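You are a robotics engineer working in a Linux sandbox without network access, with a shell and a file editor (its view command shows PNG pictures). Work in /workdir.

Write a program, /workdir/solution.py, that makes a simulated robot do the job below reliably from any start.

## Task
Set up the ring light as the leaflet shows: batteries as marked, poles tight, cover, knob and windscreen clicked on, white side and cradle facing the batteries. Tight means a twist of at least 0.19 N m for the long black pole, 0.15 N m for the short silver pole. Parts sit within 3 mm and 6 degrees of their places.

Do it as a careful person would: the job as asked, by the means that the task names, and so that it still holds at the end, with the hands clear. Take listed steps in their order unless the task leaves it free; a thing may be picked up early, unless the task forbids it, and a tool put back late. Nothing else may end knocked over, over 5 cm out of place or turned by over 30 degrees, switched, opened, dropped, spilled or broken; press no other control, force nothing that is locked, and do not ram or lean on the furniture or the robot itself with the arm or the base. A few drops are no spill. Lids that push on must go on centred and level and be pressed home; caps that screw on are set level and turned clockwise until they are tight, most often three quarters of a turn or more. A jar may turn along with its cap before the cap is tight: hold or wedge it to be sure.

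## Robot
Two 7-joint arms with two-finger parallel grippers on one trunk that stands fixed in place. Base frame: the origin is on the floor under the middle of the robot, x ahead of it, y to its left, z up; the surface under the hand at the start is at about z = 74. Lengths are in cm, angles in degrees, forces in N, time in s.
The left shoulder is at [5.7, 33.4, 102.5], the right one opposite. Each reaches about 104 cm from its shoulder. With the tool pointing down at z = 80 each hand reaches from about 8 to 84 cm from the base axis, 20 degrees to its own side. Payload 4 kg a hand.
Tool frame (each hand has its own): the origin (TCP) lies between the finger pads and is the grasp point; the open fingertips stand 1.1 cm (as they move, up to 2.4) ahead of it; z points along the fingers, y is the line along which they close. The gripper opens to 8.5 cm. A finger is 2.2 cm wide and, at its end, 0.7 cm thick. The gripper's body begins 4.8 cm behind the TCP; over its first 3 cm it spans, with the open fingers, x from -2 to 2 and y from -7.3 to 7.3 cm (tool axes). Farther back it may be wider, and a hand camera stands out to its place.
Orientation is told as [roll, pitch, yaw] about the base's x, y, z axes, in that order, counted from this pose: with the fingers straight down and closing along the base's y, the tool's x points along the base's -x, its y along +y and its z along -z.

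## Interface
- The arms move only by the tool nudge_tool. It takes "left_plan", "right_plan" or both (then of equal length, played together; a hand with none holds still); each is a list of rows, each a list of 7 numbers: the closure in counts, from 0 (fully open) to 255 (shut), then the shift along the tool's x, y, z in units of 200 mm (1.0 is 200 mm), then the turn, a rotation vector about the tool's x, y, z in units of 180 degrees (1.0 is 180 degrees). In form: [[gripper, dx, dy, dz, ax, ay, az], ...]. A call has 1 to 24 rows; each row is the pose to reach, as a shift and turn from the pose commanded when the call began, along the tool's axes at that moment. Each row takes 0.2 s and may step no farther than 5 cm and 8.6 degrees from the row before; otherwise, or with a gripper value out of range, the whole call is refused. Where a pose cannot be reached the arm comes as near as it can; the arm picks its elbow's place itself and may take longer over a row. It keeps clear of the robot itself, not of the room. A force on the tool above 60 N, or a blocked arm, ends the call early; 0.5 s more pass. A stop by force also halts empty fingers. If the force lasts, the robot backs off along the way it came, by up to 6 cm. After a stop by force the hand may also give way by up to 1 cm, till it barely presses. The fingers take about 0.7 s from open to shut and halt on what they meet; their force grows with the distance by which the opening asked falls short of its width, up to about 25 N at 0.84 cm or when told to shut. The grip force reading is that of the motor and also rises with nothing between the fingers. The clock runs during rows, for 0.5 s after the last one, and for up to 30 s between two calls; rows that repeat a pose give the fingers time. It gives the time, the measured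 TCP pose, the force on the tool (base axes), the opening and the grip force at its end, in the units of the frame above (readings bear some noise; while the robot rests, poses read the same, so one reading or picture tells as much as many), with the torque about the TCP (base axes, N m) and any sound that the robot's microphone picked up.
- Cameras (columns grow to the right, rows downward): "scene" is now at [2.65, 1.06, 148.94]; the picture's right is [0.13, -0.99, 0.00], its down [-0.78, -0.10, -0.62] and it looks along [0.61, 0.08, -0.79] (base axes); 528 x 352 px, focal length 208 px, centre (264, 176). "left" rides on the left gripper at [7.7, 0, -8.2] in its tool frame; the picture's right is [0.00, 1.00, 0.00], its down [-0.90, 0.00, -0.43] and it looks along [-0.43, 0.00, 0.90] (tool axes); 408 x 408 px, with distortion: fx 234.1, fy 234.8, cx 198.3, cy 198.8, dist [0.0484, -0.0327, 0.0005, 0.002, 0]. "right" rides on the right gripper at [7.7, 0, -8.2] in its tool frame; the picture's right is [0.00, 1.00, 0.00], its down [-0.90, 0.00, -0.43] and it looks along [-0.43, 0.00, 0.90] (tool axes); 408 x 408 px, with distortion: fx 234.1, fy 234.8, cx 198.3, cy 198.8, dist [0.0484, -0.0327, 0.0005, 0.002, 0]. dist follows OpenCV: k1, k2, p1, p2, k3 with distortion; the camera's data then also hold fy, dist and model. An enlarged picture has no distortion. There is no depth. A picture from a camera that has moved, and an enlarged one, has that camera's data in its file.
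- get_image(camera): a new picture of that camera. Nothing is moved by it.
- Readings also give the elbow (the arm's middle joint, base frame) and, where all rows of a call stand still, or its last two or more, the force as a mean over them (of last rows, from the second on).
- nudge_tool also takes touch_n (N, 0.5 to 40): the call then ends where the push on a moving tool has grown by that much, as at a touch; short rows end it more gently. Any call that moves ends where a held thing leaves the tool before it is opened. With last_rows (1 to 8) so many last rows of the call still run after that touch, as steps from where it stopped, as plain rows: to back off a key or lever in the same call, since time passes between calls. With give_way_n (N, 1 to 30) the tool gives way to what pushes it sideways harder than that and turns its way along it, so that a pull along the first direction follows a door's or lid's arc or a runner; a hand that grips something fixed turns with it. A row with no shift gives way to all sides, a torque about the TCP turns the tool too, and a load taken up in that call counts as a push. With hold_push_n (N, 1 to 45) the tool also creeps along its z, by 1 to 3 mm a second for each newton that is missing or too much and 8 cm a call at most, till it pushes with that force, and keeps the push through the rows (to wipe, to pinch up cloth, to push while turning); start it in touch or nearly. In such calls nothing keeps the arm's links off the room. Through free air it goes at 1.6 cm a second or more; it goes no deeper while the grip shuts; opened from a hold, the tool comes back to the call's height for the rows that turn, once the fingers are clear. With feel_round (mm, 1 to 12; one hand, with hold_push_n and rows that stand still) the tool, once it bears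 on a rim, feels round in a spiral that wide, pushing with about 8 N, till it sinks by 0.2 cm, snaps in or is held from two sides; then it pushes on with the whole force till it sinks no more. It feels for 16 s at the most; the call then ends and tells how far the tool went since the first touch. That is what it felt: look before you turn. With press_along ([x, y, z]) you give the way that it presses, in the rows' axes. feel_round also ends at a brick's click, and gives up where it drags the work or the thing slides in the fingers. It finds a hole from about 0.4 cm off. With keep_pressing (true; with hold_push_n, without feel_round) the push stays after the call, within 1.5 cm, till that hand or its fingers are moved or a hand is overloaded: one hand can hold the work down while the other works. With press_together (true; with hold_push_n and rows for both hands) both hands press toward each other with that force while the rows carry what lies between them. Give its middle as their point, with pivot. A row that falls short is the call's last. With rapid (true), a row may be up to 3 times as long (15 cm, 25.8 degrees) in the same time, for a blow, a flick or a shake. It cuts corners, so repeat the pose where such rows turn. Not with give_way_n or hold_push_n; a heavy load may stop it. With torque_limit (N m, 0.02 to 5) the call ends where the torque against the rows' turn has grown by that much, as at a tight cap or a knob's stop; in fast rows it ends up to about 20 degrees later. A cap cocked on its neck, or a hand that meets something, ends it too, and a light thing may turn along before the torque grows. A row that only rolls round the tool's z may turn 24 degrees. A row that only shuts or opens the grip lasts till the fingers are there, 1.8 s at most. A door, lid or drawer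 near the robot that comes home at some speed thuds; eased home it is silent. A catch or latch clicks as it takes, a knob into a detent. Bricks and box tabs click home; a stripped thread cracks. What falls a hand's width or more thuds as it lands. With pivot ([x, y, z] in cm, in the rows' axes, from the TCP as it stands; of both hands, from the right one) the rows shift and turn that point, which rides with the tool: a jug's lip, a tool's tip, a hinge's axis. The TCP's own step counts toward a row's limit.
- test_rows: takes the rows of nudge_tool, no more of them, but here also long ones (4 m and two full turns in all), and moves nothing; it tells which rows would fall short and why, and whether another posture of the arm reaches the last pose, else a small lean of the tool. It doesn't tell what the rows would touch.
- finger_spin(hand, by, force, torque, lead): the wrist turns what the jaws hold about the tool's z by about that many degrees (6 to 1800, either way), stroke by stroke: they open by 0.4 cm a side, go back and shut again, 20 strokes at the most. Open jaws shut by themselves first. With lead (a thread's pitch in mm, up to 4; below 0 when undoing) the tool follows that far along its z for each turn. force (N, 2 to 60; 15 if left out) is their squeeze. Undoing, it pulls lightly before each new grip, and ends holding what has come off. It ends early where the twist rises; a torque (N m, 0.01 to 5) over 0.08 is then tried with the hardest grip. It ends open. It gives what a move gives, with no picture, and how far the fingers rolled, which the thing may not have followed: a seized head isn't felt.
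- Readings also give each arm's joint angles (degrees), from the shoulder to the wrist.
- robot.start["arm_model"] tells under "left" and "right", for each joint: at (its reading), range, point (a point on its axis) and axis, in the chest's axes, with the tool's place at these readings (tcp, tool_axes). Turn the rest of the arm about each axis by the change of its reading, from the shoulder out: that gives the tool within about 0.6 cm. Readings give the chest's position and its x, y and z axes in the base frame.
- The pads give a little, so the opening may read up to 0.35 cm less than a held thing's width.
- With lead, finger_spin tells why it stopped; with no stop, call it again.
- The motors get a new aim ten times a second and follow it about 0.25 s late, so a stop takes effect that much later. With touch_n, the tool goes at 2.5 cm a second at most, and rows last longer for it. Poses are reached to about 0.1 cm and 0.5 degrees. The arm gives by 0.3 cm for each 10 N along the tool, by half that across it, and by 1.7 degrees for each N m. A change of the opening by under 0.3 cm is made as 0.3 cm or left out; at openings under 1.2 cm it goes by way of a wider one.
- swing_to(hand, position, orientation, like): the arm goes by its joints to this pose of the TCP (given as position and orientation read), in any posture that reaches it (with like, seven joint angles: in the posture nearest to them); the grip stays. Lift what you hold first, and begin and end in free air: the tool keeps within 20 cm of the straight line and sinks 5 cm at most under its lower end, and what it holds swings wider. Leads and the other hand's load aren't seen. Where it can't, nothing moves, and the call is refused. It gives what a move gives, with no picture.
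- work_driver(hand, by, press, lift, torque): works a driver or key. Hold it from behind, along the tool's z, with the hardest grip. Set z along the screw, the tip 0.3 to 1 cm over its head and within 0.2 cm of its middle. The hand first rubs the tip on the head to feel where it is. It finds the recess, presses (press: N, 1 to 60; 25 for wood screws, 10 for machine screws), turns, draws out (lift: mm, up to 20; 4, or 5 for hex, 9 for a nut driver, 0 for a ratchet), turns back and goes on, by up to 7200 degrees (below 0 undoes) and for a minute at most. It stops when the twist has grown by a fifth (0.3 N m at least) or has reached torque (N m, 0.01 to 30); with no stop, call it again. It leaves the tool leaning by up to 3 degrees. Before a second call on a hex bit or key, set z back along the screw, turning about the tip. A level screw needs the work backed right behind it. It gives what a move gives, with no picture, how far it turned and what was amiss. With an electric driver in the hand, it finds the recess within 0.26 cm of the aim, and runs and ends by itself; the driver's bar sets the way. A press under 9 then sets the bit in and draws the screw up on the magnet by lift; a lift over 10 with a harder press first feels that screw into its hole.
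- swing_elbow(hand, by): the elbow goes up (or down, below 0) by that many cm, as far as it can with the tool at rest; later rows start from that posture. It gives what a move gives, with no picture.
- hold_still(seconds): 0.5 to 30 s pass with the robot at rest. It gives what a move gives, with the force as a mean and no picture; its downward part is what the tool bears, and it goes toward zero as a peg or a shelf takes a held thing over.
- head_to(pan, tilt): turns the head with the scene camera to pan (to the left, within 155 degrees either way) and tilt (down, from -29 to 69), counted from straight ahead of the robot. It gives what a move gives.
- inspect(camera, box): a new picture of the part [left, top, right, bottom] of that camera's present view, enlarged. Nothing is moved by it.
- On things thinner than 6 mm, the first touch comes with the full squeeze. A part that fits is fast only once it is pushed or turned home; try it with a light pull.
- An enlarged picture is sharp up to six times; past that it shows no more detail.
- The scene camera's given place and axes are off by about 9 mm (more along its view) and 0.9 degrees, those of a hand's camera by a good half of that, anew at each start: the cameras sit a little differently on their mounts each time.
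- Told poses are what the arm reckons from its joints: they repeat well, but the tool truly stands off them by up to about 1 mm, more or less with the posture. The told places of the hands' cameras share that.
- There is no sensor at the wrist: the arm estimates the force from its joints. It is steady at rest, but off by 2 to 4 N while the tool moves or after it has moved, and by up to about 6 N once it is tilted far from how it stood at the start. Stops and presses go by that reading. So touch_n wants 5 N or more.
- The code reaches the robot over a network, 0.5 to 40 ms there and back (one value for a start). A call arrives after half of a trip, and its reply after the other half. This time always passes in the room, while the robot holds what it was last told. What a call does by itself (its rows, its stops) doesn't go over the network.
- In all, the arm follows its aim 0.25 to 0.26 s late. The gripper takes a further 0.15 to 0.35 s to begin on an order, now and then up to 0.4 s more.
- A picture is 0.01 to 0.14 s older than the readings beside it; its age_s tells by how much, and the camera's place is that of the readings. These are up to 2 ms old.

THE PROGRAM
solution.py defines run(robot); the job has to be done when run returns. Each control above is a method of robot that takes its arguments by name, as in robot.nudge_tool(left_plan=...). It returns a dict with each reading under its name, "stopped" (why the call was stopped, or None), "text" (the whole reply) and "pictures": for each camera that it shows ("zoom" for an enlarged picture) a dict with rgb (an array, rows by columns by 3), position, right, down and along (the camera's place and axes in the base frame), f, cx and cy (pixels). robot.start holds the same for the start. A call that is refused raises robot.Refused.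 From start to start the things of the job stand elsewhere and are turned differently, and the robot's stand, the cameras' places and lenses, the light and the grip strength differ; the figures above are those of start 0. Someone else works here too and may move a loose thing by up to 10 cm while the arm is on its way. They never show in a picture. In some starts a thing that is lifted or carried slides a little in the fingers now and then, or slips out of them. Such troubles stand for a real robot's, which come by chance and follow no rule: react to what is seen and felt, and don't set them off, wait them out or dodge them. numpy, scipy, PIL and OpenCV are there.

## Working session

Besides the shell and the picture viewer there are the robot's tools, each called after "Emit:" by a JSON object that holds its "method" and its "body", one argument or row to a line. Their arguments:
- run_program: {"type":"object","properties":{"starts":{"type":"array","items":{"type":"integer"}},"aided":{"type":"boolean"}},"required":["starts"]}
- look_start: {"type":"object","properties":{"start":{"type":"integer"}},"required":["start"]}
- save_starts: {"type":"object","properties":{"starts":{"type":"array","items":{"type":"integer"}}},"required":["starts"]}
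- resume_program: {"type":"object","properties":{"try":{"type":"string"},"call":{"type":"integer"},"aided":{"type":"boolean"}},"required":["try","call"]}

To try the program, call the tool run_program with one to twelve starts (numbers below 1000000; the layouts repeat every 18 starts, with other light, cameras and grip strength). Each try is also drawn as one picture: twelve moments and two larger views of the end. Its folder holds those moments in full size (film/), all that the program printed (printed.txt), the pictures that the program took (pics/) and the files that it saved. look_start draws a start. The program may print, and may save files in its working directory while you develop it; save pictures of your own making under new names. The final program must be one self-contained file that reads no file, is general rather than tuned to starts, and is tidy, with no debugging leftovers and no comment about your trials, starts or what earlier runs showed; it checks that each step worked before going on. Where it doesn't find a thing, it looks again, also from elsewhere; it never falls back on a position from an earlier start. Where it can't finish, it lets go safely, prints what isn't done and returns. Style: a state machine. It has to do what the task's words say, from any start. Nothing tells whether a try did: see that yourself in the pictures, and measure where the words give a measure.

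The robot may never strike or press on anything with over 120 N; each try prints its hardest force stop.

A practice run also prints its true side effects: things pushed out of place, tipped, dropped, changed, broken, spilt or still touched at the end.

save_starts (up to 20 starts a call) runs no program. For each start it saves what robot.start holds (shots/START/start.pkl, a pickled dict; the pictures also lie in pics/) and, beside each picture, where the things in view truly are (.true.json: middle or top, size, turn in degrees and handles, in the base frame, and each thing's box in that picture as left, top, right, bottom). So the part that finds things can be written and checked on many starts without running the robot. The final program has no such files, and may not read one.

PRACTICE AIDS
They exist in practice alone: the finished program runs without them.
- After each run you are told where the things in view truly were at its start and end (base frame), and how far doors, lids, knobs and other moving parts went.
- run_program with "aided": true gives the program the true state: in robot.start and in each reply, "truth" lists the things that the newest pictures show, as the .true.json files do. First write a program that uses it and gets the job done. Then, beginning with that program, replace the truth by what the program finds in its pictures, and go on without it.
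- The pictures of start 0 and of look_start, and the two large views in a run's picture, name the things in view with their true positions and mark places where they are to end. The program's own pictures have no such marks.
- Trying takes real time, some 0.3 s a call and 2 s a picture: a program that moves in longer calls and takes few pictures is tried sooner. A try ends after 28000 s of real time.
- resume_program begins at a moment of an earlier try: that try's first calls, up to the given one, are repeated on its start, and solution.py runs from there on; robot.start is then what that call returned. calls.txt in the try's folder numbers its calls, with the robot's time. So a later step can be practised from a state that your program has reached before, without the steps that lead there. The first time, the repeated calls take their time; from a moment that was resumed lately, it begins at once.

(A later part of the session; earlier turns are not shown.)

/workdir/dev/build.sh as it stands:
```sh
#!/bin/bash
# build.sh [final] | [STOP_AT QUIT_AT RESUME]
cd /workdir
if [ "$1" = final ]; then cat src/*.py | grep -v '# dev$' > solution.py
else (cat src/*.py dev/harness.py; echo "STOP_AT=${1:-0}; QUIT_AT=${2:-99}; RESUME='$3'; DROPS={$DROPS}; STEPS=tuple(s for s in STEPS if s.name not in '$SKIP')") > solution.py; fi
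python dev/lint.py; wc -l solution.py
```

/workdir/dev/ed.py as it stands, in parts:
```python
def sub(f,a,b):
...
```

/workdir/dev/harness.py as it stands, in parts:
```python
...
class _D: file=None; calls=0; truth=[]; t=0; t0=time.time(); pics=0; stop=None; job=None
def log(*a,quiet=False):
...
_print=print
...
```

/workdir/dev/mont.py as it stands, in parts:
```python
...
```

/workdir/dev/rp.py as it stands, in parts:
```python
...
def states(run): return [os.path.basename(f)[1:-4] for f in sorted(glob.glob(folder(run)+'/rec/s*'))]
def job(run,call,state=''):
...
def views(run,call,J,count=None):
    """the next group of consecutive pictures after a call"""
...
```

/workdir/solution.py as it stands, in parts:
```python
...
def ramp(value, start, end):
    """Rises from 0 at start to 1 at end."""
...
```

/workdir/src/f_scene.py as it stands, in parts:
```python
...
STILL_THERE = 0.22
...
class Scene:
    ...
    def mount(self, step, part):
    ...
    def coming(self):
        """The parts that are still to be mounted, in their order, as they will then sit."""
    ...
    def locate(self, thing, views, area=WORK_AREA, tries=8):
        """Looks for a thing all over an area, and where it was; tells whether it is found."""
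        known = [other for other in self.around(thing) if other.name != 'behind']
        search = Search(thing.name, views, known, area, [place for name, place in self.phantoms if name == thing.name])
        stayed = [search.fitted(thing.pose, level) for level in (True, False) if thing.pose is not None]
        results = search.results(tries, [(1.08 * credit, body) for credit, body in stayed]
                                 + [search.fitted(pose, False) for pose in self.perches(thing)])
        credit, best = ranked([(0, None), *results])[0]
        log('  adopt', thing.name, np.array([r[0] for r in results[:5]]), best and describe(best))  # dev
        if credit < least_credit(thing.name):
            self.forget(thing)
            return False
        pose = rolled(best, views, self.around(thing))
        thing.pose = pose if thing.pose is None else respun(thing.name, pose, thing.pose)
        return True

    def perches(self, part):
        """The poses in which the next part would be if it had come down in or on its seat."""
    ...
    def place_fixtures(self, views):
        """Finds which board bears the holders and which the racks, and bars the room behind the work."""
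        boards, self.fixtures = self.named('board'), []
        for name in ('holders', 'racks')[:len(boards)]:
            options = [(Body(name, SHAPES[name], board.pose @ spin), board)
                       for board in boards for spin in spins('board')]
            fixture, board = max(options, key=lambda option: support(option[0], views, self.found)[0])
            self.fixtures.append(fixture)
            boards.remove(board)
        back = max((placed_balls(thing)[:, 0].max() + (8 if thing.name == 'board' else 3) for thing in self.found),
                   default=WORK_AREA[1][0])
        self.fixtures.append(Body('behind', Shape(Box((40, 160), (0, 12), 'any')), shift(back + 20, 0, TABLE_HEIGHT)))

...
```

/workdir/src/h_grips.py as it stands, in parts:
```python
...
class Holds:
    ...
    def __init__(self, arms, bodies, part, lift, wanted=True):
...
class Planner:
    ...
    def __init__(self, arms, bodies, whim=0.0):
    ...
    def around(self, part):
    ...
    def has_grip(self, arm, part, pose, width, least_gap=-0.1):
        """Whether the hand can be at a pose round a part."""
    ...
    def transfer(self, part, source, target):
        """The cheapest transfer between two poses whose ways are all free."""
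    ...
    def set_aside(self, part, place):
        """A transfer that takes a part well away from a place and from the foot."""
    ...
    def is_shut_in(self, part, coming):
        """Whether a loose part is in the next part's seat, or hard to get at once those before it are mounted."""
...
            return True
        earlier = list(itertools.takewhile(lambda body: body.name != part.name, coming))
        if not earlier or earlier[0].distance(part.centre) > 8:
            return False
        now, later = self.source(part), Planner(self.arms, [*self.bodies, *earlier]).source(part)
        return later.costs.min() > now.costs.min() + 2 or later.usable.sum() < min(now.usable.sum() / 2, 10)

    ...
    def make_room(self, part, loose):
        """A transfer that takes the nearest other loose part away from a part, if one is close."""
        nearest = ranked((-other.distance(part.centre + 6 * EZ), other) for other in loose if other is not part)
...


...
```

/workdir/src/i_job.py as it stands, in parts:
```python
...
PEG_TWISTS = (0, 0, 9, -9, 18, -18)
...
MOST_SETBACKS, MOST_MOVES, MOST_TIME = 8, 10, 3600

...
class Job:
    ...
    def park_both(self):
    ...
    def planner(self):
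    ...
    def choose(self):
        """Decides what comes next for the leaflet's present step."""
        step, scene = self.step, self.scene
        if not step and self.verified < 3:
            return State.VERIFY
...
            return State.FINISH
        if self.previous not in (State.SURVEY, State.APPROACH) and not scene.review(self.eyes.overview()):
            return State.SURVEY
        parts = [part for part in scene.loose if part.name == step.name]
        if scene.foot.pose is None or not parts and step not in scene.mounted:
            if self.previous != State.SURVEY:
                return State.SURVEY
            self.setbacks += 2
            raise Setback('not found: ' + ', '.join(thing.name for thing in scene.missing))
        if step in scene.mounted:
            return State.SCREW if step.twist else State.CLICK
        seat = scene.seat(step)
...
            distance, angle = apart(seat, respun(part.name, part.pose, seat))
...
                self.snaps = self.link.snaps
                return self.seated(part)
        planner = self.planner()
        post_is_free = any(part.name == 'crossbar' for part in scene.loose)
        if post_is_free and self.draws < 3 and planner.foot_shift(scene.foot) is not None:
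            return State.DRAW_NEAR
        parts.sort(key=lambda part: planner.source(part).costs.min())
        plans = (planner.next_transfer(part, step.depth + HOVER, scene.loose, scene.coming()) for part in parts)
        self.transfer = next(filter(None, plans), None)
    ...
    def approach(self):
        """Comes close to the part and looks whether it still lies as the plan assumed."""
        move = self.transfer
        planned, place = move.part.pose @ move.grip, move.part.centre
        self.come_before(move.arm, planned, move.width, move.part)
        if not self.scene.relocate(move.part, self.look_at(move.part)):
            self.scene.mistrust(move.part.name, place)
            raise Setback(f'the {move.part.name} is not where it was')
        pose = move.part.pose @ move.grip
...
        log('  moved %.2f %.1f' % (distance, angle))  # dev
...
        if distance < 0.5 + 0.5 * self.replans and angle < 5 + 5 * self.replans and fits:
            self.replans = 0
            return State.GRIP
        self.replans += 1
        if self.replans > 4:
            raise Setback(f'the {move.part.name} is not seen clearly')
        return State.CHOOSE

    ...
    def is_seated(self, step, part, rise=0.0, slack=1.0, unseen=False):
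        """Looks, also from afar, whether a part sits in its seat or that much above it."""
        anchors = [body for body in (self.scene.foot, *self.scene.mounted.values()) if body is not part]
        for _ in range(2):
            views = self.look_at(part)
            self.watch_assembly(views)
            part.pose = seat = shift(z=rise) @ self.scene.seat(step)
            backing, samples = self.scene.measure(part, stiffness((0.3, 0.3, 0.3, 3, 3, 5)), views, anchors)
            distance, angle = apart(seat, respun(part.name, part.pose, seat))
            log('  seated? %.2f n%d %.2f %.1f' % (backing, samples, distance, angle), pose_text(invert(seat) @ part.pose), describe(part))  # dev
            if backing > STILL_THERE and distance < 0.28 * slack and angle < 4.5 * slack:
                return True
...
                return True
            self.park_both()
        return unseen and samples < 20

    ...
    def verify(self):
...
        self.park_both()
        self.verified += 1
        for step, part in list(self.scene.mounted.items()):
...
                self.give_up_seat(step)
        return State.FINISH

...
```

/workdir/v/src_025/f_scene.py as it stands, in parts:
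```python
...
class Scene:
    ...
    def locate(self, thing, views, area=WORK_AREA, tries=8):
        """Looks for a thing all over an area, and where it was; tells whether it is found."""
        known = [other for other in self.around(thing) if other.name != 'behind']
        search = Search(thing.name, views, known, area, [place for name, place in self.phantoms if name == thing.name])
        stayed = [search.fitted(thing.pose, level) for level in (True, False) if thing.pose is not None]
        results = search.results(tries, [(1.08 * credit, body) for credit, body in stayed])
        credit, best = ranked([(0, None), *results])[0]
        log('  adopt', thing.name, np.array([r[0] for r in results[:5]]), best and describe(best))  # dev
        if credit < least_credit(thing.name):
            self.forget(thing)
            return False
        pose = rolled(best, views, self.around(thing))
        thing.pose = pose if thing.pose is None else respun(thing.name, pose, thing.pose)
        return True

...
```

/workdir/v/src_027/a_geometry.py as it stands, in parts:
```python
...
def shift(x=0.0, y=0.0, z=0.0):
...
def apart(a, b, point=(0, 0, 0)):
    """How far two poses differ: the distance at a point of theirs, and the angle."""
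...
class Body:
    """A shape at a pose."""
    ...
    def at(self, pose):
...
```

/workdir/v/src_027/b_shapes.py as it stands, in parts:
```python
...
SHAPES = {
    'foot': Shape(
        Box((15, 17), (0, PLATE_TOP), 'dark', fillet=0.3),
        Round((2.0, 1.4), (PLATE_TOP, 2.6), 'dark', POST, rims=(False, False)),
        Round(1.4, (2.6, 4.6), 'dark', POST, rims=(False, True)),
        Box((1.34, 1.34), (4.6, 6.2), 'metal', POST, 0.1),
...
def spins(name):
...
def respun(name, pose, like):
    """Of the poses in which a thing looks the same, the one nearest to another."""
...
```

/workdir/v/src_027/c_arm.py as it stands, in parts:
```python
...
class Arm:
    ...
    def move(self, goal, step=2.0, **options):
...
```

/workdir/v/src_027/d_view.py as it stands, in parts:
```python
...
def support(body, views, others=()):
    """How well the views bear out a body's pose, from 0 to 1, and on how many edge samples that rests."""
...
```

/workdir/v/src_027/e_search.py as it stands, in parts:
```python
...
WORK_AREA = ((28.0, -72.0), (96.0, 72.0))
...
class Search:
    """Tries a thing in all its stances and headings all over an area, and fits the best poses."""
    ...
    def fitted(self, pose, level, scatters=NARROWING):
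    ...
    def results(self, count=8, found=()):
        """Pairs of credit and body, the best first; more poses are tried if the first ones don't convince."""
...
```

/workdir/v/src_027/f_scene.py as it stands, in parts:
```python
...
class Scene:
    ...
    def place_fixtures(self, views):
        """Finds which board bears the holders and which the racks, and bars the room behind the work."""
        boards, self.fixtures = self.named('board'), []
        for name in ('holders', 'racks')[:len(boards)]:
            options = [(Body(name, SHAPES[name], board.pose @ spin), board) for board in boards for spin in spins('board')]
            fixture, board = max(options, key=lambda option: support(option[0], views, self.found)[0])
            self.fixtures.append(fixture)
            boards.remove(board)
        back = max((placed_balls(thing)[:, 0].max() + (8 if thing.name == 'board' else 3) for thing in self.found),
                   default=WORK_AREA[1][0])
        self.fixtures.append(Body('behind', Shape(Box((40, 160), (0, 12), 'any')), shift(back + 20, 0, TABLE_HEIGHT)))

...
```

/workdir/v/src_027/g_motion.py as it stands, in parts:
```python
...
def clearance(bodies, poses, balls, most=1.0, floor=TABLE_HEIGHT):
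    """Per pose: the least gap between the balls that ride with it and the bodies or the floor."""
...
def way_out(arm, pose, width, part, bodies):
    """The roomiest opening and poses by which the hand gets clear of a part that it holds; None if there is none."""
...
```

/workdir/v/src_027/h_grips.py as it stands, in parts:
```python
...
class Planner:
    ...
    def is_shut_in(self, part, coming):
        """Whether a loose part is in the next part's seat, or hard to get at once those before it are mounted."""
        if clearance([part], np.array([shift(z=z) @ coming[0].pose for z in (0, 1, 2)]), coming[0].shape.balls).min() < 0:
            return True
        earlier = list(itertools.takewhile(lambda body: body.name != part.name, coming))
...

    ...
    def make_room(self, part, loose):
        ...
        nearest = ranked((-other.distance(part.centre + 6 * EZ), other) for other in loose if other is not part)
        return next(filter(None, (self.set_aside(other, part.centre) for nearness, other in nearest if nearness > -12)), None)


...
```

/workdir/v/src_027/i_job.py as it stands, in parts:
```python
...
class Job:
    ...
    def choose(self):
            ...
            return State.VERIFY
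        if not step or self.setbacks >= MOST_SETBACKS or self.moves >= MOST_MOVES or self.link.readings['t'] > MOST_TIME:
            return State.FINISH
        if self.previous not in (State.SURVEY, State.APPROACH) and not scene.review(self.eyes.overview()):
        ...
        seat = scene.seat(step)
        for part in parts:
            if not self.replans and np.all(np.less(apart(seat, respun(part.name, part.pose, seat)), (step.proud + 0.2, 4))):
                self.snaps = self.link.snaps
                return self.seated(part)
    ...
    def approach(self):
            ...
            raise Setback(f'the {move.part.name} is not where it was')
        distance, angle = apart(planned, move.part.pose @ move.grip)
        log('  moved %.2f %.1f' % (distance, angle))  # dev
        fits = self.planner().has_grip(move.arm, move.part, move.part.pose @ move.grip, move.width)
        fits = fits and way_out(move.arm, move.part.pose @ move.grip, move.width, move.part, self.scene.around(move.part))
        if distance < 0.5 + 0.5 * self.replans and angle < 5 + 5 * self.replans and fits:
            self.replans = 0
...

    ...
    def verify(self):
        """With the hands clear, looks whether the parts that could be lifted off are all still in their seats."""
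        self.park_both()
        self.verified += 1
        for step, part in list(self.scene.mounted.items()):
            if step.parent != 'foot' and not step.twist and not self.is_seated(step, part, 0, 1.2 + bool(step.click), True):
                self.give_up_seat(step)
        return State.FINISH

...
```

```bash
cd /workdir && cat dev/ed.py && cat > /tmp/e.py <<'EOF'
exec(open('/workdir/dev/ed.py').read())
sub('i','''            if backing > STILL_THERE and distance < 0.28 * slack and angle < 4.5 * slack:
                return True
''','''            if backing > STILL_THERE and distance < 0.28 * slack and angle < 4.5 * slack:
                return True
            if support(part.at(seat), views, self.scene.around(part))[0] > max(backing - 0.03, 0.38):
                return True
''')
sub('i','''        """With the hands clear, looks whether the parts that could be lifted off are all still in their seats."""
        self.park_both()
        self.verified += 1
        for step, part in list(self.scene.mounted.items()):
            if step.parent != 'foot' and not step.twist and not self.is_seated(step, part, 0, 1.2 + bool(step.click), True):
''','''        """With the hands clear, looks whether the outermost parts, and so those that bear them, are in place."""
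        self.park_both()
        self.verified += 1
        for step, part in list(self.scene.mounted.items()):
            if step.name in OUTERMOST and not self.is_seated(step, part, slack=1.2 + bool(step.click), unseen=True):
''')
sub('i','''MOST_SETBACKS, MOST_MOVES''','''OUTERMOST = ('cradle', 'windscreen', 'ring')
MOST_SETBACKS, MOST_MOVES''')
sub('i','''        if not step or self.setbacks >= MOST_SETBACKS or self.moves >= MOST_MOVES or self.link.readings['t'] > MOST_TIME:
''','''        out_of_tries = self.setbacks >= MOST_SETBACKS or self.moves >= MOST_MOVES
        if not step or out_of_tries or self.link.readings['t'] > MOST_TIME:
''')
sub('i','''        for part in parts:
            if not self.replans and np.all(np.less(apart(seat, respun(part.name, part.pose, seat)), (step.proud + 0.2, 4))):
''','''        for part in () if self.replans else parts:
            distance, angle = apart(seat, respun(part.name, part.pose, seat))
            if distance < step.proud + 0.2 and angle < 4:
''')
sub('i','''        distance, angle = apart(planned, move.part.pose @ move.grip)
        log('  moved %.2f %.1f' % (distance, angle))  # dev
        fits = self.planner().has_grip(move.arm, move.part, move.part.pose @ move.grip, move.width)
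        fits = fits and way_out(move.arm, move.part.pose @ move.grip, move.width, move.part, self.scene.around(move.part))
''','''        pose = move.part.pose @ move.grip
        distance, angle = apart(planned, pose)
        log('  moved %.2f %.1f' % (distance, angle))  # dev
        fits = (self.planner().has_grip(move.arm, move.part, pose, move.width)
                and way_out(move.arm, pose, move.width, move.part, self.scene.around(move.part)))
''')
sub('h','''        if clearance([part], np.array([shift(z=z) @ coming[0].pose for z in (0, 1, 2)]), coming[0].shape.balls).min() < 0:
''','''        way_in = np.array([shift(z=height) @ coming[0].pose for height in (0, 1, 2)])
        if clearance([part], way_in, coming[0].shape.balls).min() < 0:
''')
sub('h','''        return next(filter(None, (self.set_aside(other, part.centre) for nearness, other in nearest if nearness > -12)), None)
''','''        transfers = (self.set_aside(other, part.centre) for nearness, other in nearest if nearness > -12)
        return next(filter(None, transfers), None)
''')
sub('f','''            options = [(Body(name, SHAPES[name], board.pose @ spin), board) for board in boards for spin in spins('board')]
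''','''            options = [(Body(name, SHAPES[name], board.pose @ spin), board)
                       for board in boards for spin in spins('board')]
''')
EOF
python /tmp/e.py && dev/build.sh 0 99 && cat src/e_search.py
```

```text
def sub(f,a,b):
    f='/workdir/src/'+[x for x in __import__('os').listdir('/workdir/src') if x.startswith(f+'_')][0]
    s=open(f).read(); assert s.count(a)==1,(f,a,s.count(a)); open(f,'w').write(s.replace(a,b))
def cut(f,a,b,new):
    f='/workdir/src/'+[x for x in __import__('os').listdir('/workdir/src') if x.startswith(f+'_')][0]
    s=open(f).read(); assert s.count(a)==1,(f,a,s.count(a)); i=s.index(a); j=s.index(b,i+1) if b else len(s); open(f,'w').write(s[:i]+new+s[j:])
2550 solution.py


# ----------------------------------------------------------------------------- finding things

WORK_AREA = ((28.0, -72.0), (96.0, 72.0))
SUPPORTS = ('foot', 'board')
DRAB = ('crossbar', 'black pole', 'microphone', 'silver pole')
HOLLOW = ('holders', 'crossbar')
BOX_STANCES = (EZ, -EZ, EY, -EY, EX, -EX)

# For round parts: the angles between axis and vertical at which they rest on a level surface,
# and those at which they are looked for on a step.
ROUND_STANCES = {
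    'battery': ((90, 0), (65, 78, 102, 115)),
    'knob': ((0, 90, 180), (18, 36, 65, 115, 150)),
    'black pole': ((0, 90), (60, 70, 80, 100, 110, 120)),
    'silver pole': ((0, 90), (62, 76, 104, 118)),
    'microphone': ((0, 90), (60, 70, 80, 100, 110)),
    'windscreen': ((0, 90, 180), (25, 60, 120, 150)),
}


def least_credit(name):
    return 0.42 if name in DRAB else 0.3


def stances(name):
    """The directions, in a thing's own axes, that point up when it rests level and when it leans."""
    if name in ROUND_STANCES:
        return [[turn(angle * EY)[:3, 2] for angle in angles] for angles in ROUND_STANCES[name]]
    if name in SUPPORTS:
        return [EZ], []
    return BOX_STANCES, [unit(a + 0.45 * b) for a, b in itertools.permutations(BOX_STANCES, 2) if a @ b == 0]


def is_slab(solid):
    return isinstance(solid, Box) and solid.half[:2].min() > 5


def likeness(shape, axes, origins, views, masks, tolerance):
    """Scores many poses of a shape by the edges and colours along its outline."""
    usable = np.flatnonzero(shape.kinds != 'hole')
    picked = usable[thinned(len(usable), 56 if shape.radius < 5 else 110)]
    point, tangent, face_a, face_b = (shape.rows[picked, i:i + 3].astype(np.float32) for i in (0, 3, 6, 9))
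    radius, colours = shape.rows[picked, 12].astype(np.float32), shape.colours[picked]
    sideways = np.cross(face_a + face_b * (shape.kinds[picked, None] == 'edge'), tangent)
    total, count = np.zeros(len(axes)), np.zeros(len(axes))
    centres = origins + axes @ shape.centre
    for view, mask in zip(views, masks):
        camera, (pixels, depth) = view.pose, view.project(centres)
        hopeful = np.flatnonzero(view.contains(pixels, -30) & (depth > 4) & (total > 0.22 * count - 3))
        if not len(hopeful):
            continue
        edges = view.edge_maps(max(1, round(tolerance * view.f / np.median(depth[hopeful]))))
        for batch in np.array_split(hopeful, len(hopeful) // 1500 + 1):
            rotation = (camera[:3, :3].T @ axes[batch]).astype(np.float32)
            origin = ((origins[batch] - camera[:3, 3]) @ camera[:3, :3]).astype(np.float32)
            eye = -np.einsum('nij,ni->nj', rotation, origin)
            x, y, z = (rotation @ point.T + origin[:, :, None]).transpose(1, 0, 2)
            tx, ty, tz = (rotation @ tangent.T).transpose(1, 0, 2)
            a, b, side = (eye @ v.T - dot(point, v) for v in (face_a, face_b, sideways))
            nx, ny = y * tz - z * ty, z * tx - x * tz
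            direction = np.rint(np.arctan2(ny, nx) * (DIRECTIONS / np.pi)).astype(int) % DIRECTIONS
            size, scale = np.copysign(np.sqrt(nx * nx + ny * ny) + 1e-6, side + 1e-6), view.f / np.maximum(z, 1)

            def pixel(outward):
                return tuple(np.clip((centre + outward * normal / size) * scale + float(middle + 0.5), 0, most - 1)
                             .astype(int) for centre, normal, middle, most
                             in zip((y, x), (ny, nx), view.middle[::-1], view.rgb.shape))

            inside = pixel(radius - 0.35)
            seen = ((a * b < 0) | (shape.kinds[picked] != 'edge')) & mask[inside]
            colour = np.empty(seen.shape, np.float32)
            for name in set(colours):
                own = colours == name
                colour[:, own] = view.likely(name)[inside[0][:, own], inside[1][:, own]]
            total[batch] += (seen * edges[(direction, *pixel(radius))] * (0.3 + 0.7 * colour)).sum(axis=1) / 255
            count[batch] += seen.sum(axis=1)
    return total / (count + len(picked) / 2)


def open_pixels(view, bodies, colour=None):
    """Per pixel: whether it shows neither the robot nor a known thing, slabs of other colours aside."""
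    mask = (view.robot_depth > 150).astype(np.uint8)
    for body in (body for body in bodies if within_view(body, view)):
        for solid in body.shape.all_solids:
            if not is_slab(solid) or solid.colour == colour:
                for piece in solid.pieces():
                    pixels, depth = view.project(apply(body.pose @ solid.pose, piece))
                    if depth.min() > 1:
                        cv2.fillConvexPoly(mask, cv2.convexHull(np.rint(pixels).astype(np.int32)), 0)
    mask[[0, -1]] = mask[:, [0, -1]] = 0
    return mask.astype(bool)


def line_up(views, bodies):
    """Finds roughly how the head's camera sits; from so far off, a fit alone could take one edge for another."""
    sweep = np.linspace(-3.6, 3.6, 25)
    errors = np.array([views[0].camera.error, *itertools.product([0], [0], (-1, 1), sweep, sweep, (-1, 0, 1))])
    moves = views[0].pose @ np.array([invert(views[0].told @ nudge(error)) for error in errors])
    masks = [open_pixels(view, []) for view in views]
    scores = sum(likeness(body.shape, poses[:, :3, :3], poses[:, :3, 3], views, masks, 0.5)
                 for body in bodies for poses in [moves @ body.pose])
    log('  line up', scores[0].round(2), scores.max().round(2), errors[scores.argmax()])  # dev
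    views[0].camera.error = errors[scores.argmax()]


def colour_match(body, views, others):
    """How well the views show the right colours in the middle of a body's solids, from 0 to 1."""
    matches, solids = [0.5], body.shape.solids
    for view, solid in itertools.product([view for view in views if within_view(body, view)], solids):
        points, eye = apply(solid.pose, solid.core()), apply(invert(body.pose), view.pose[:3, 3])
        covers = sum(other.hides(points, eye, 0.1) for other in solids)
        points = apply(body.pose, points[covers == 1])
        matches += list(view.at(view.likely(solid.colour), view.project(points)[0])[view.sees(points, others)])
    return np.mean(matches)


class Search:
    """Tries a thing in all its stances and headings all over an area, and fits the best poses."""

    def __init__(self, name, views, known, area=WORK_AREA, phantoms=()):
        self.name, self.shape, self.views, self.known, self.phantoms = name, SHAPES[name], views, known, phantoms
        self.cell = 0.9 if name in SUPPORTS else 0.6
        self.corner = np.append(area[0], TABLE_HEIGHT)
        self.counts = np.ceil((np.array(area[1]) - area[0]) / self.cell).astype(int)
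        self.masks = [open_pixels(view, known, self.shape.solids[0].colour) for view in views]
        self.layers = {}

    def terrain(self):
        """Per cell: the height above the table of what a part may rest on."""
        cells = np.stack(np.meshgrid(*map(np.arange, self.counts), [0], indexing='ij'), axis=-1)[:, :, 0]
        heights = np.zeros(self.counts, np.float32)
        for body in self.known if self.name not in SUPPORTS else ():
            for solid in body.shape.solids:
                top = solid.pose[2, 3] + solid.half[2]
                if body.name in (*SUPPORTS, 'cover') and solid.half[:2].max() > 3:
                    local = apply(invert(body.pose), self.corner + self.cell * cells)
                    local[..., 2] = top - 0.1
                    over = solid.distance(local) < 0.05
                    heights[over] = np.maximum(heights[over], body.pose[2, 3] + top - TABLE_HEIGHT)
        return heights

    def layer(self, colour, level):
        """Per cell, at a height: the share of the views that show a colour there."""
        if (colour, level) not in self.layers:
            votes = np.zeros((*self.counts, 2), np.float32)
            for view, mask in zip(self.views, self.masks):
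                if (colour, view) not in self.layers:
                    likely = view.likely(colour) * (view.busy if colour == 'metal' else 1)
                    self.layers[colour, view] = np.dstack([likely * mask, mask]).astype(np.float32)
                plane = (invert(view.pose) @ shift(*self.corner + level * self.cell * EZ))[:3, [1, 0, 3]]
                lens = np.array([[view.f, 0, view.middle[0]], [0, view.f, view.middle[1]], [0, 0, 1]])
                votes += cv2.warpPerspective(self.layers[colour, view], lens @ plane * (self.cell, self.cell, 1),
                                             tuple(map(int, self.counts[::-1])),
                                             flags=cv2.WARP_INVERSE_MAP | cv2.INTER_LINEAR)
            self.layers[colour, level] = votes[..., 0] / (votes[..., 1] + 0.4)
        return self.layers[colour, level]

    def moved(self, grid, offset):
        """A grid as it reads at an offset from each cell."""
        warp = np.array([[1, 0, offset[1] / self.cell], [0, 1, offset[0] / self.cell]])
        return cv2.warpAffine(grid, warp, grid.shape[::-1], flags=cv2.WARP_INVERSE_MAP | cv2.INTER_NEAREST)

    def candidates(self, most, level, leaning):
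        """The resting poses at which the thing's core stands out by its colours in most views."""
        shape, terrain, found = self.shape, self.terrain(), []
        cores = [(point, solid.colour) for solid in shape.solids if solid.half.min() > 0.2 and solid.half.max() > 0.8
                 for point in apply(solid.pose, solid.core())]
        cores = [cores[index] for index in thinned(len(cores), 12)]
        hull = np.vstack([apply(solid.pose, piece) for solid in shape.solids for piece in solid.pieces()])
        for number, up in enumerate([*level, *leaning]):
            spun = self.name in ROUND_STANCES and abs(up[2]) > 0.99
            for yaw in 180 * spread(1.0, 2.0 if spun else min(0.17, 0.55 * self.cell / shape.radius), 90):
                axes = (turn(yaw * EZ) @ invert(frame_along(up, EX)))[:3, :3]
                offsets = (hull - shape.centre) @ axes.T
                under = [(self.moved(terrain, offset), offset[2]) for offset in underside(offsets)]
                height = np.max([ground - depth for ground, depth in under], axis=0)
                needs_step = number >= len(level) and self.name in ROUND_STANCES
                possible = np.ptp([ground for ground, _ in under], axis=0) >= 0.3 * needs_step
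                levels, score = np.rint(height / self.cell).astype(int), np.zeros(self.counts, np.float32)
                for base in np.unique(levels[possible]):
                    for point, colour in cores:
                        offset = axes @ (point - shape.centre)
                        layer = self.layer(colour, base + round(offset[2] / self.cell))
                        score += (levels == base) * self.moved(layer, offset) / len(cores)
                cells = np.argwhere(possible & (score > 0.25))
                if self.name in ROUND_STANCES:
                    score += 0.15 * spun - 0.7 * cv2.blur(score, (15, 15))
                cells = cells[np.argsort(-score[tuple(cells.T)])[:most // (4 if spun else 15)]]
                centres = self.corner + np.column_stack([cells * self.cell, height[tuple(cells.T)]])
                found.append((score[tuple(cells.T)], np.broadcast_to(axes.astype(np.float32), (len(cells), 3, 3)),
                              centres - axes @ shape.centre, np.full(len(cells), number - len(level))))
        score, *poses = (np.concatenate(column) for column in zip(*found))
        return [column[np.argsort(-score)[:most]] for column in poses]

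    def odds(self, centres):
        """How likely places are: less so far from the foot and boards, and where a find came to nothing."""
        away = np.min([other.distance(centres) for other in self.known if other.name in SUPPORTS] or [0], axis=0)
        in_vain = np.any([length(centres - place) < 4 for place in self.phantoms], axis=0)
        return (1 - 0.3 * ramp(away - self.shape.radius, 4, 14)) * (1 - 0.25 * in_vain)

    def seeds(self, level, leaning):
        """Differing poses in some stances, the likeliest first, and for each whether the thing rests level in it."""
        axes, origins, stance = self.candidates(12000, level, leaning)
        centres = origins + axes @ self.shape.centre
        score = likeness(self.shape, axes, origins, self.views, self.masks, 0.6 * self.cell) * self.odds(centres)
        while score.max(initial=0) > 0.12:
            best = score.argmax()
            yield frame_along(axes[best][:, 2], axes[best][:, 0], origins[best]), stance[best] < 0
            alike = dot(axes[:, :, 2], axes[best, :, 2]) if self.name in ROUND_STANCES else \
                (np.einsum('nij,ij->n', axes, axes[best]) - 1) / 2
            near = length(centres - centres[best])
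            score[near < 2.5] *= np.where(stance == stance[best], 0.8, 0.97)[near < 2.5]
            score[(near < 1.4) & (alike > 0.85) & (stance == stance[best])] = 0

    def shaken(self, body):
        """The pose near a body's, at any lean and height, that looks most like the thing."""
        dice, axes, centres = np.random.default_rng(0), body.pose[None, :3, :3], body.centre[None]
        for size in np.array([1.0, 0.7, 0.5, 0.3, 0.2]) * np.clip(self.shape.radius / 5, 0.6, 2):
            parents = np.arange(300) % len(axes)
            changes = dice.normal(0, size, (2, 300, 3)) * (np.arange(300) >= len(axes))[:, None]
            axes = Rotation.from_rotvec(changes[0] / self.shape.radius).as_matrix() @ axes[parents]
            centres = centres[parents] + 0.4 * changes[1]
            score = likeness(self.shape, axes, centres - axes @ self.shape.centre, self.views, self.masks,
                             self.cell * (1.2 if size > 0.9 else 0.6))
            axes, centres = (column[np.argsort(-score)[:10]] for column in (axes, centres))
        return frame(axes[0], centres[0] - axes[0] @ self.shape.centre)

    def fitted(self, pose, level, scatters=NARROWING):
        body = Body(self.name, self.shape, pose)
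        fit({body: stiffness(LEVEL if level else FREE)}, self.views, self.known, scatters)
        return self.credit(body) * (1 if level else 0.93), body

    def credit(self, body):
        """A body's support, less where its colours are wrong, it would float or sink, or its place is unlikely."""
        points, radii = apply(body.pose, body.shape.balls[:, :3]), body.shape.balls[:, 3]
        gaps = np.array([points[:, 2] - TABLE_HEIGHT] + [other.distance(points) for other in self.known]) - radii
        solid = [True] + [other.name not in HOLLOW for other in self.known]
        amiss = max(gaps.min(), -gaps[solid][:, radii < 0.9].min())
        colour = 1 if self.name in SUPPORTS else ramp(colour_match(body, self.views, self.known), -0.15, 0.45)
        return support(body, self.views, self.known)[0] * ramp(amiss, 1.0, 0.25) * colour * self.odds(body.centre)

    def results(self, count=8, found=()):
        """Pairs of credit and body, the best first; more poses are tried if the first ones don't convince."""
        def freed(pairs):
            return ranked(pairs + [self.fitted(body.pose, False, NARROWING[1:]) for _, body in ranked(pairs)[:3]])

        (level, leaning), is_round = stances(self.name), self.name in ROUND_STANCES
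        seeds = self.seeds(level, leaning if is_round else [])
        found = [*found, *(self.fitted(*seed) for seed in itertools.islice(seeds, count))]
        if self.name in SUPPORTS:
            return ranked(found)
        found = freed(found)
        if not found or found[0][0] < least_credit(self.name) + 0.2:
            more = seeds if is_round else self.seeds([], leaning)
            found = ranked(found + [self.fitted(*seed) for seed in itertools.islice(more, 2 * count)])
            likeliest = ranked((support(body, self.views, self.known)[0], body) for _, body in found)
            found += [self.fitted(self.shaken(body), False, NARROWING[1:]) for _, body in likeliest[:8:2]]
        return ranked(found)


def ranked(pairs):
    return sorted(pairs, key=lambda pair: -pair[0])


def underside(offsets):
    """The lowest of the points in each square of a coarse grid."""
    order = np.argsort(offsets[:, 2] + 1e-3 * length(offsets[:, :2]))
    squares = np.rint(offsets[order, :2] / max(1.5, np.abs(offsets[:, :2]).max() / 2))
    return offsets[order[np.unique(squares, axis=0, return_index=True)[1]]]
```

```bash
cd /workdir && cat > /tmp/e.py <<'EOF'
exec(open('/workdir/dev/ed.py').read())
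sub('e','''    def __init__(self, name, views, known, area=WORK_AREA, phantoms=()):
        self.name, self.shape, self.views, self.known, self.phantoms = name, SHAPES[name], views, known, phantoms
''','''    def __init__(self, name, views, known, area=WORK_AREA, phantoms=(), perches=()):
        self.name, self.shape, self.views, self.known = name, SHAPES[name], views, known
        self.phantoms, self.perches = phantoms, perches
''')
sub('e','''        amiss = max(gaps.min(), -gaps[solid][:, radii < 0.9].min())
''','''        perched = any(apart(body.pose, perch, self.shape.centre)[0] < 0.7 for perch in self.perches)
        amiss = 0 if perched else max(gaps.min(), -gaps[solid][:, radii < 0.9].min())
''')
sub('e','''        found = [*found, *(self.fitted(*seed) for seed in itertools.islice(seeds, count))]
''','''        found = [*found, *(self.fitted(*seed) for seed in itertools.islice(seeds, count)),
                 *(self.fitted(perch, False) for perch in self.perches)]
''')
sub('f','''        search = Search(thing.name, views, known, area, [place for name, place in self.phantoms if name == thing.name])
''','''        phantoms = [place for name, place in self.phantoms if name == thing.name]
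        search = Search(thing.name, views, known, area, phantoms, self.perches(thing))
''')
sub('f','''        results = search.results(tries, [(1.08 * credit, body) for credit, body in stayed]
                                 + [search.fitted(pose, False) for pose in self.perches(thing)])
''','''        results = search.results(tries, [(1.08 * credit, body) for credit, body in stayed])
''')
EOF
python /tmp/e.py; ls -d runs/*/rec | tr '\n' ' '; cat > dev/v2.py <<'EOF'
exec(open('/workdir/dev/rp.py').read())
_D.file=open('/dev/null','w')
for run in sys.argv[1:]:
    out=[]
    for s in states(run):
        call,name=int(s[:4]),s[5:]
        if name not in('CHECK',): continue
        J=job(run,call,name); vs=views(run,call,J); S=J.scene; part=J.transfer.part
        def cr(part):
            known=[o for o in S.around(part) if o.name!='behind']; P=S.perches(part)
            se=Search(part.name,vs,known,WORK_AREA,(),P)
            return max([se.fitted(p,False)[0] for p in P] or [-1])
        a=cr(part); step=J.step; S.mount(step,part); J.done.append(step)
        nxt=[p for p in S.loose if J.step and p.name==J.step.name]
        out.append('%s %.2f | next empty %.2f'%(part.name,a,cr(nxt[0]) if nxt else -1))
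    _print(run,'; '.join(out))
EOF
grep -L 'TEST DROP' runs/02[1-3]_*/log.txt | tr '\n' ' '
```

```text
runs/019_start3/rec runs/020_start3/rec runs/021_start3/rec runs/022_start0/rec runs/022_start12/rec runs/022_start16/rec runs/022_start2/rec runs/022_start5/rec runs/022_start9/rec runs/023_start0/rec runs/023_start1/rec runs/023_start17/rec runs/023_start4/rec runs/023_start6/rec runs/023_start8/rec runs/024_start10/rec runs/024_start11/rec runs/024_start13/rec runs/024_start14/rec runs/024_start15/rec runs/024_start7/rec runs/025_start13/rec runs/025_start15/rec runs/025_start20/rec runs/025_start25/rec runs/025_start27/rec runs/025_start29/rec runs/026_start20/rec runs/026_start24/rec runs/026_start31/rec runs/026_start33/rec runs/026_start34/rec runs/026_start35/rec runs/021_start3/log.txt runs/022_start0/log.txt runs/022_start12/log.txt runs/022_start16/log.txt runs/022_start2/log.txt runs/022_start5/log.txt runs/022_start9/log.txt runs/023_start0/log.txt runs/023_start1/log.txt runs/023_start17/log.txt runs/023_start4/log.txt runs/023_start6/log.txt runs/023_start8/log.txt 
```

```bash
cd /workdir && (python dev/v2.py 022_start0 022_start12 022_start5 024_start10 > /tmp/a.txt & python dev/v2.py 023_start1 023_start4 023_start8 025_start27 > /tmp/b.txt; wait; cat /tmp/a.txt /tmp/b.txt); df -h /workdir | tail -1
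```

```text
022_start0 
022_start12 battery 0.47 | next empty 0.24; battery 0.50 | next empty 0.25; battery 0.57 | next empty 0.09; cover 0.55 | next empty 0.06; knob 0.69 | next empty 0.06; crossbar 0.64 | next empty 0.27; black pole 0.76 | next empty 0.28; silver pole 0.71 | next empty 0.03; cradle 0.60 | next empty 0.23; microphone 0.74 | next empty 0.06; windscreen 0.58 | next empty 0.10; ring 0.56 | next empty -1.00
022_start5 battery 0.48 | next empty 0.23; battery 0.49 | next empty 0.25; battery 0.54 | next empty 0.07; cover 0.51 | next empty 0.06; knob 0.58 | next empty 0.05; crossbar 0.63 | next empty 0.22; black pole 0.65 | next empty 0.30; silver pole 0.66 | next empty 0.04; cradle 0.58 | next empty 0.24; microphone 0.64 | next empty 0.03; windscreen 0.55 | next empty 0.11; ring 0.53 | next empty -1.00
024_start10 battery 0.51 | next empty 0.14; battery 0.52 | next empty 0.24; battery 0.59 | next empty 0.05; cover 0.50 | next empty 0.04; knob 0.70 | next empty 0.19; crossbar 0.71 | next empty 0.25; black pole 0.73 | next empty 0.28; silver pole 0.71 | next empty 0.02; cradle 0.65 | next empty 0.30; microphone 0.71 | next empty 0.03; windscreen 0.65 | next empty 0.08; ring 0.55 | next empty -1.00
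023_start1 battery 0.46 | next empty 0.22; battery 0.55 | next empty 0.29; battery 0.40 | next empty 0.09; cover 0.55 | next empty 0.12; knob 0.69 | next empty 0.05; crossbar 0.68 | next empty 0.20; black pole 0.75 | next empty 0.29; silver pole 0.69 | next empty 0.03; cradle 0.62 | next empty 0.26; microphone 0.68 | next empty 0.03; windscreen 0.55 | next empty 0.10; ring 0.54 | next empty -1.00
023_start4 battery 0.42 | next empty 0.23; battery 0.46 | next empty 0.21; battery 0.47 | next empty 0.07; cover 0.51 | next empty 0.10; knob 0.61 | next empty 0.07; crossbar 0.58 | next empty 0.22; black pole 0.66 | next empty 0.30; silver pole 0.66 | next empty 0.02; cradle 0.54 | next empty 0.31; microphone 0.66 | next empty 0.03; windscreen 0.56 | next empty 0.12; ring 0.46 | next empty -1.00
023_start8 battery 0.43 | next empty 0.24; battery 0.46 | next empty 0.23; battery 0.29 | next empty 0.05; cover 0.51 | next empty 0.07; knob 0.67 | next empty 0.19; crossbar 0.64 | next empty 0.24; black pole 0.77 | next empty 0.25; silver pole 0.69 | next empty 0.02; cradle 0.57 | next empty 0.26; microphone 0.59 | next empty 0.02; windscreen 0.52 | next empty 0.07; ring 0.63 | next empty -1.00
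025_start27 battery 0.36 | next empty 0.11; battery 0.61 | next empty 0.16; battery 0.50 | next empty 0.07; cover 0.52 | next empty 0.10; knob 0.63 | next empty 0.17; crossbar 0.61 | next empty 0.29; black pole 0.70 | next empty 0.19; silver pole 0.66 | next empty 0.04; cradle 0.57 | next empty 0.40; microphone 0.61 | next empty 0.04; windscreen 0.59 | next empty 0.00; ring 0.49 | next empty -1.00
/dev/vda        252G  6.2G   75G   8% /
```

```bash
cd /workdir && cat > /tmp/e.py <<'EOF'
exec(open('/workdir/dev/ed.py').read())
sub('e','''        amiss = 0 if perched else max(gaps.min(), -gaps[solid][:, radii < 0.9].min())
''','''        resting = 0.85 if perched else ramp(max(gaps.min(), -gaps[solid][:, radii < 0.9].min()), 1.0, 0.25)
''')
sub('e','''[0] * ramp(amiss, 1.0, 0.25) * colour''','''[0] * resting * colour''')
EOF
grep -q "resting = 0.85" src/e_search.py || python /tmp/e.py; dev/build.sh 0 99; tail -n1 solution.py
```

```text
2553 solution.py
STOP_AT=0; QUIT_AT=99; RESUME=''; DROPS={}; STEPS=tuple(s for s in STEPS if s.name not in '')
```

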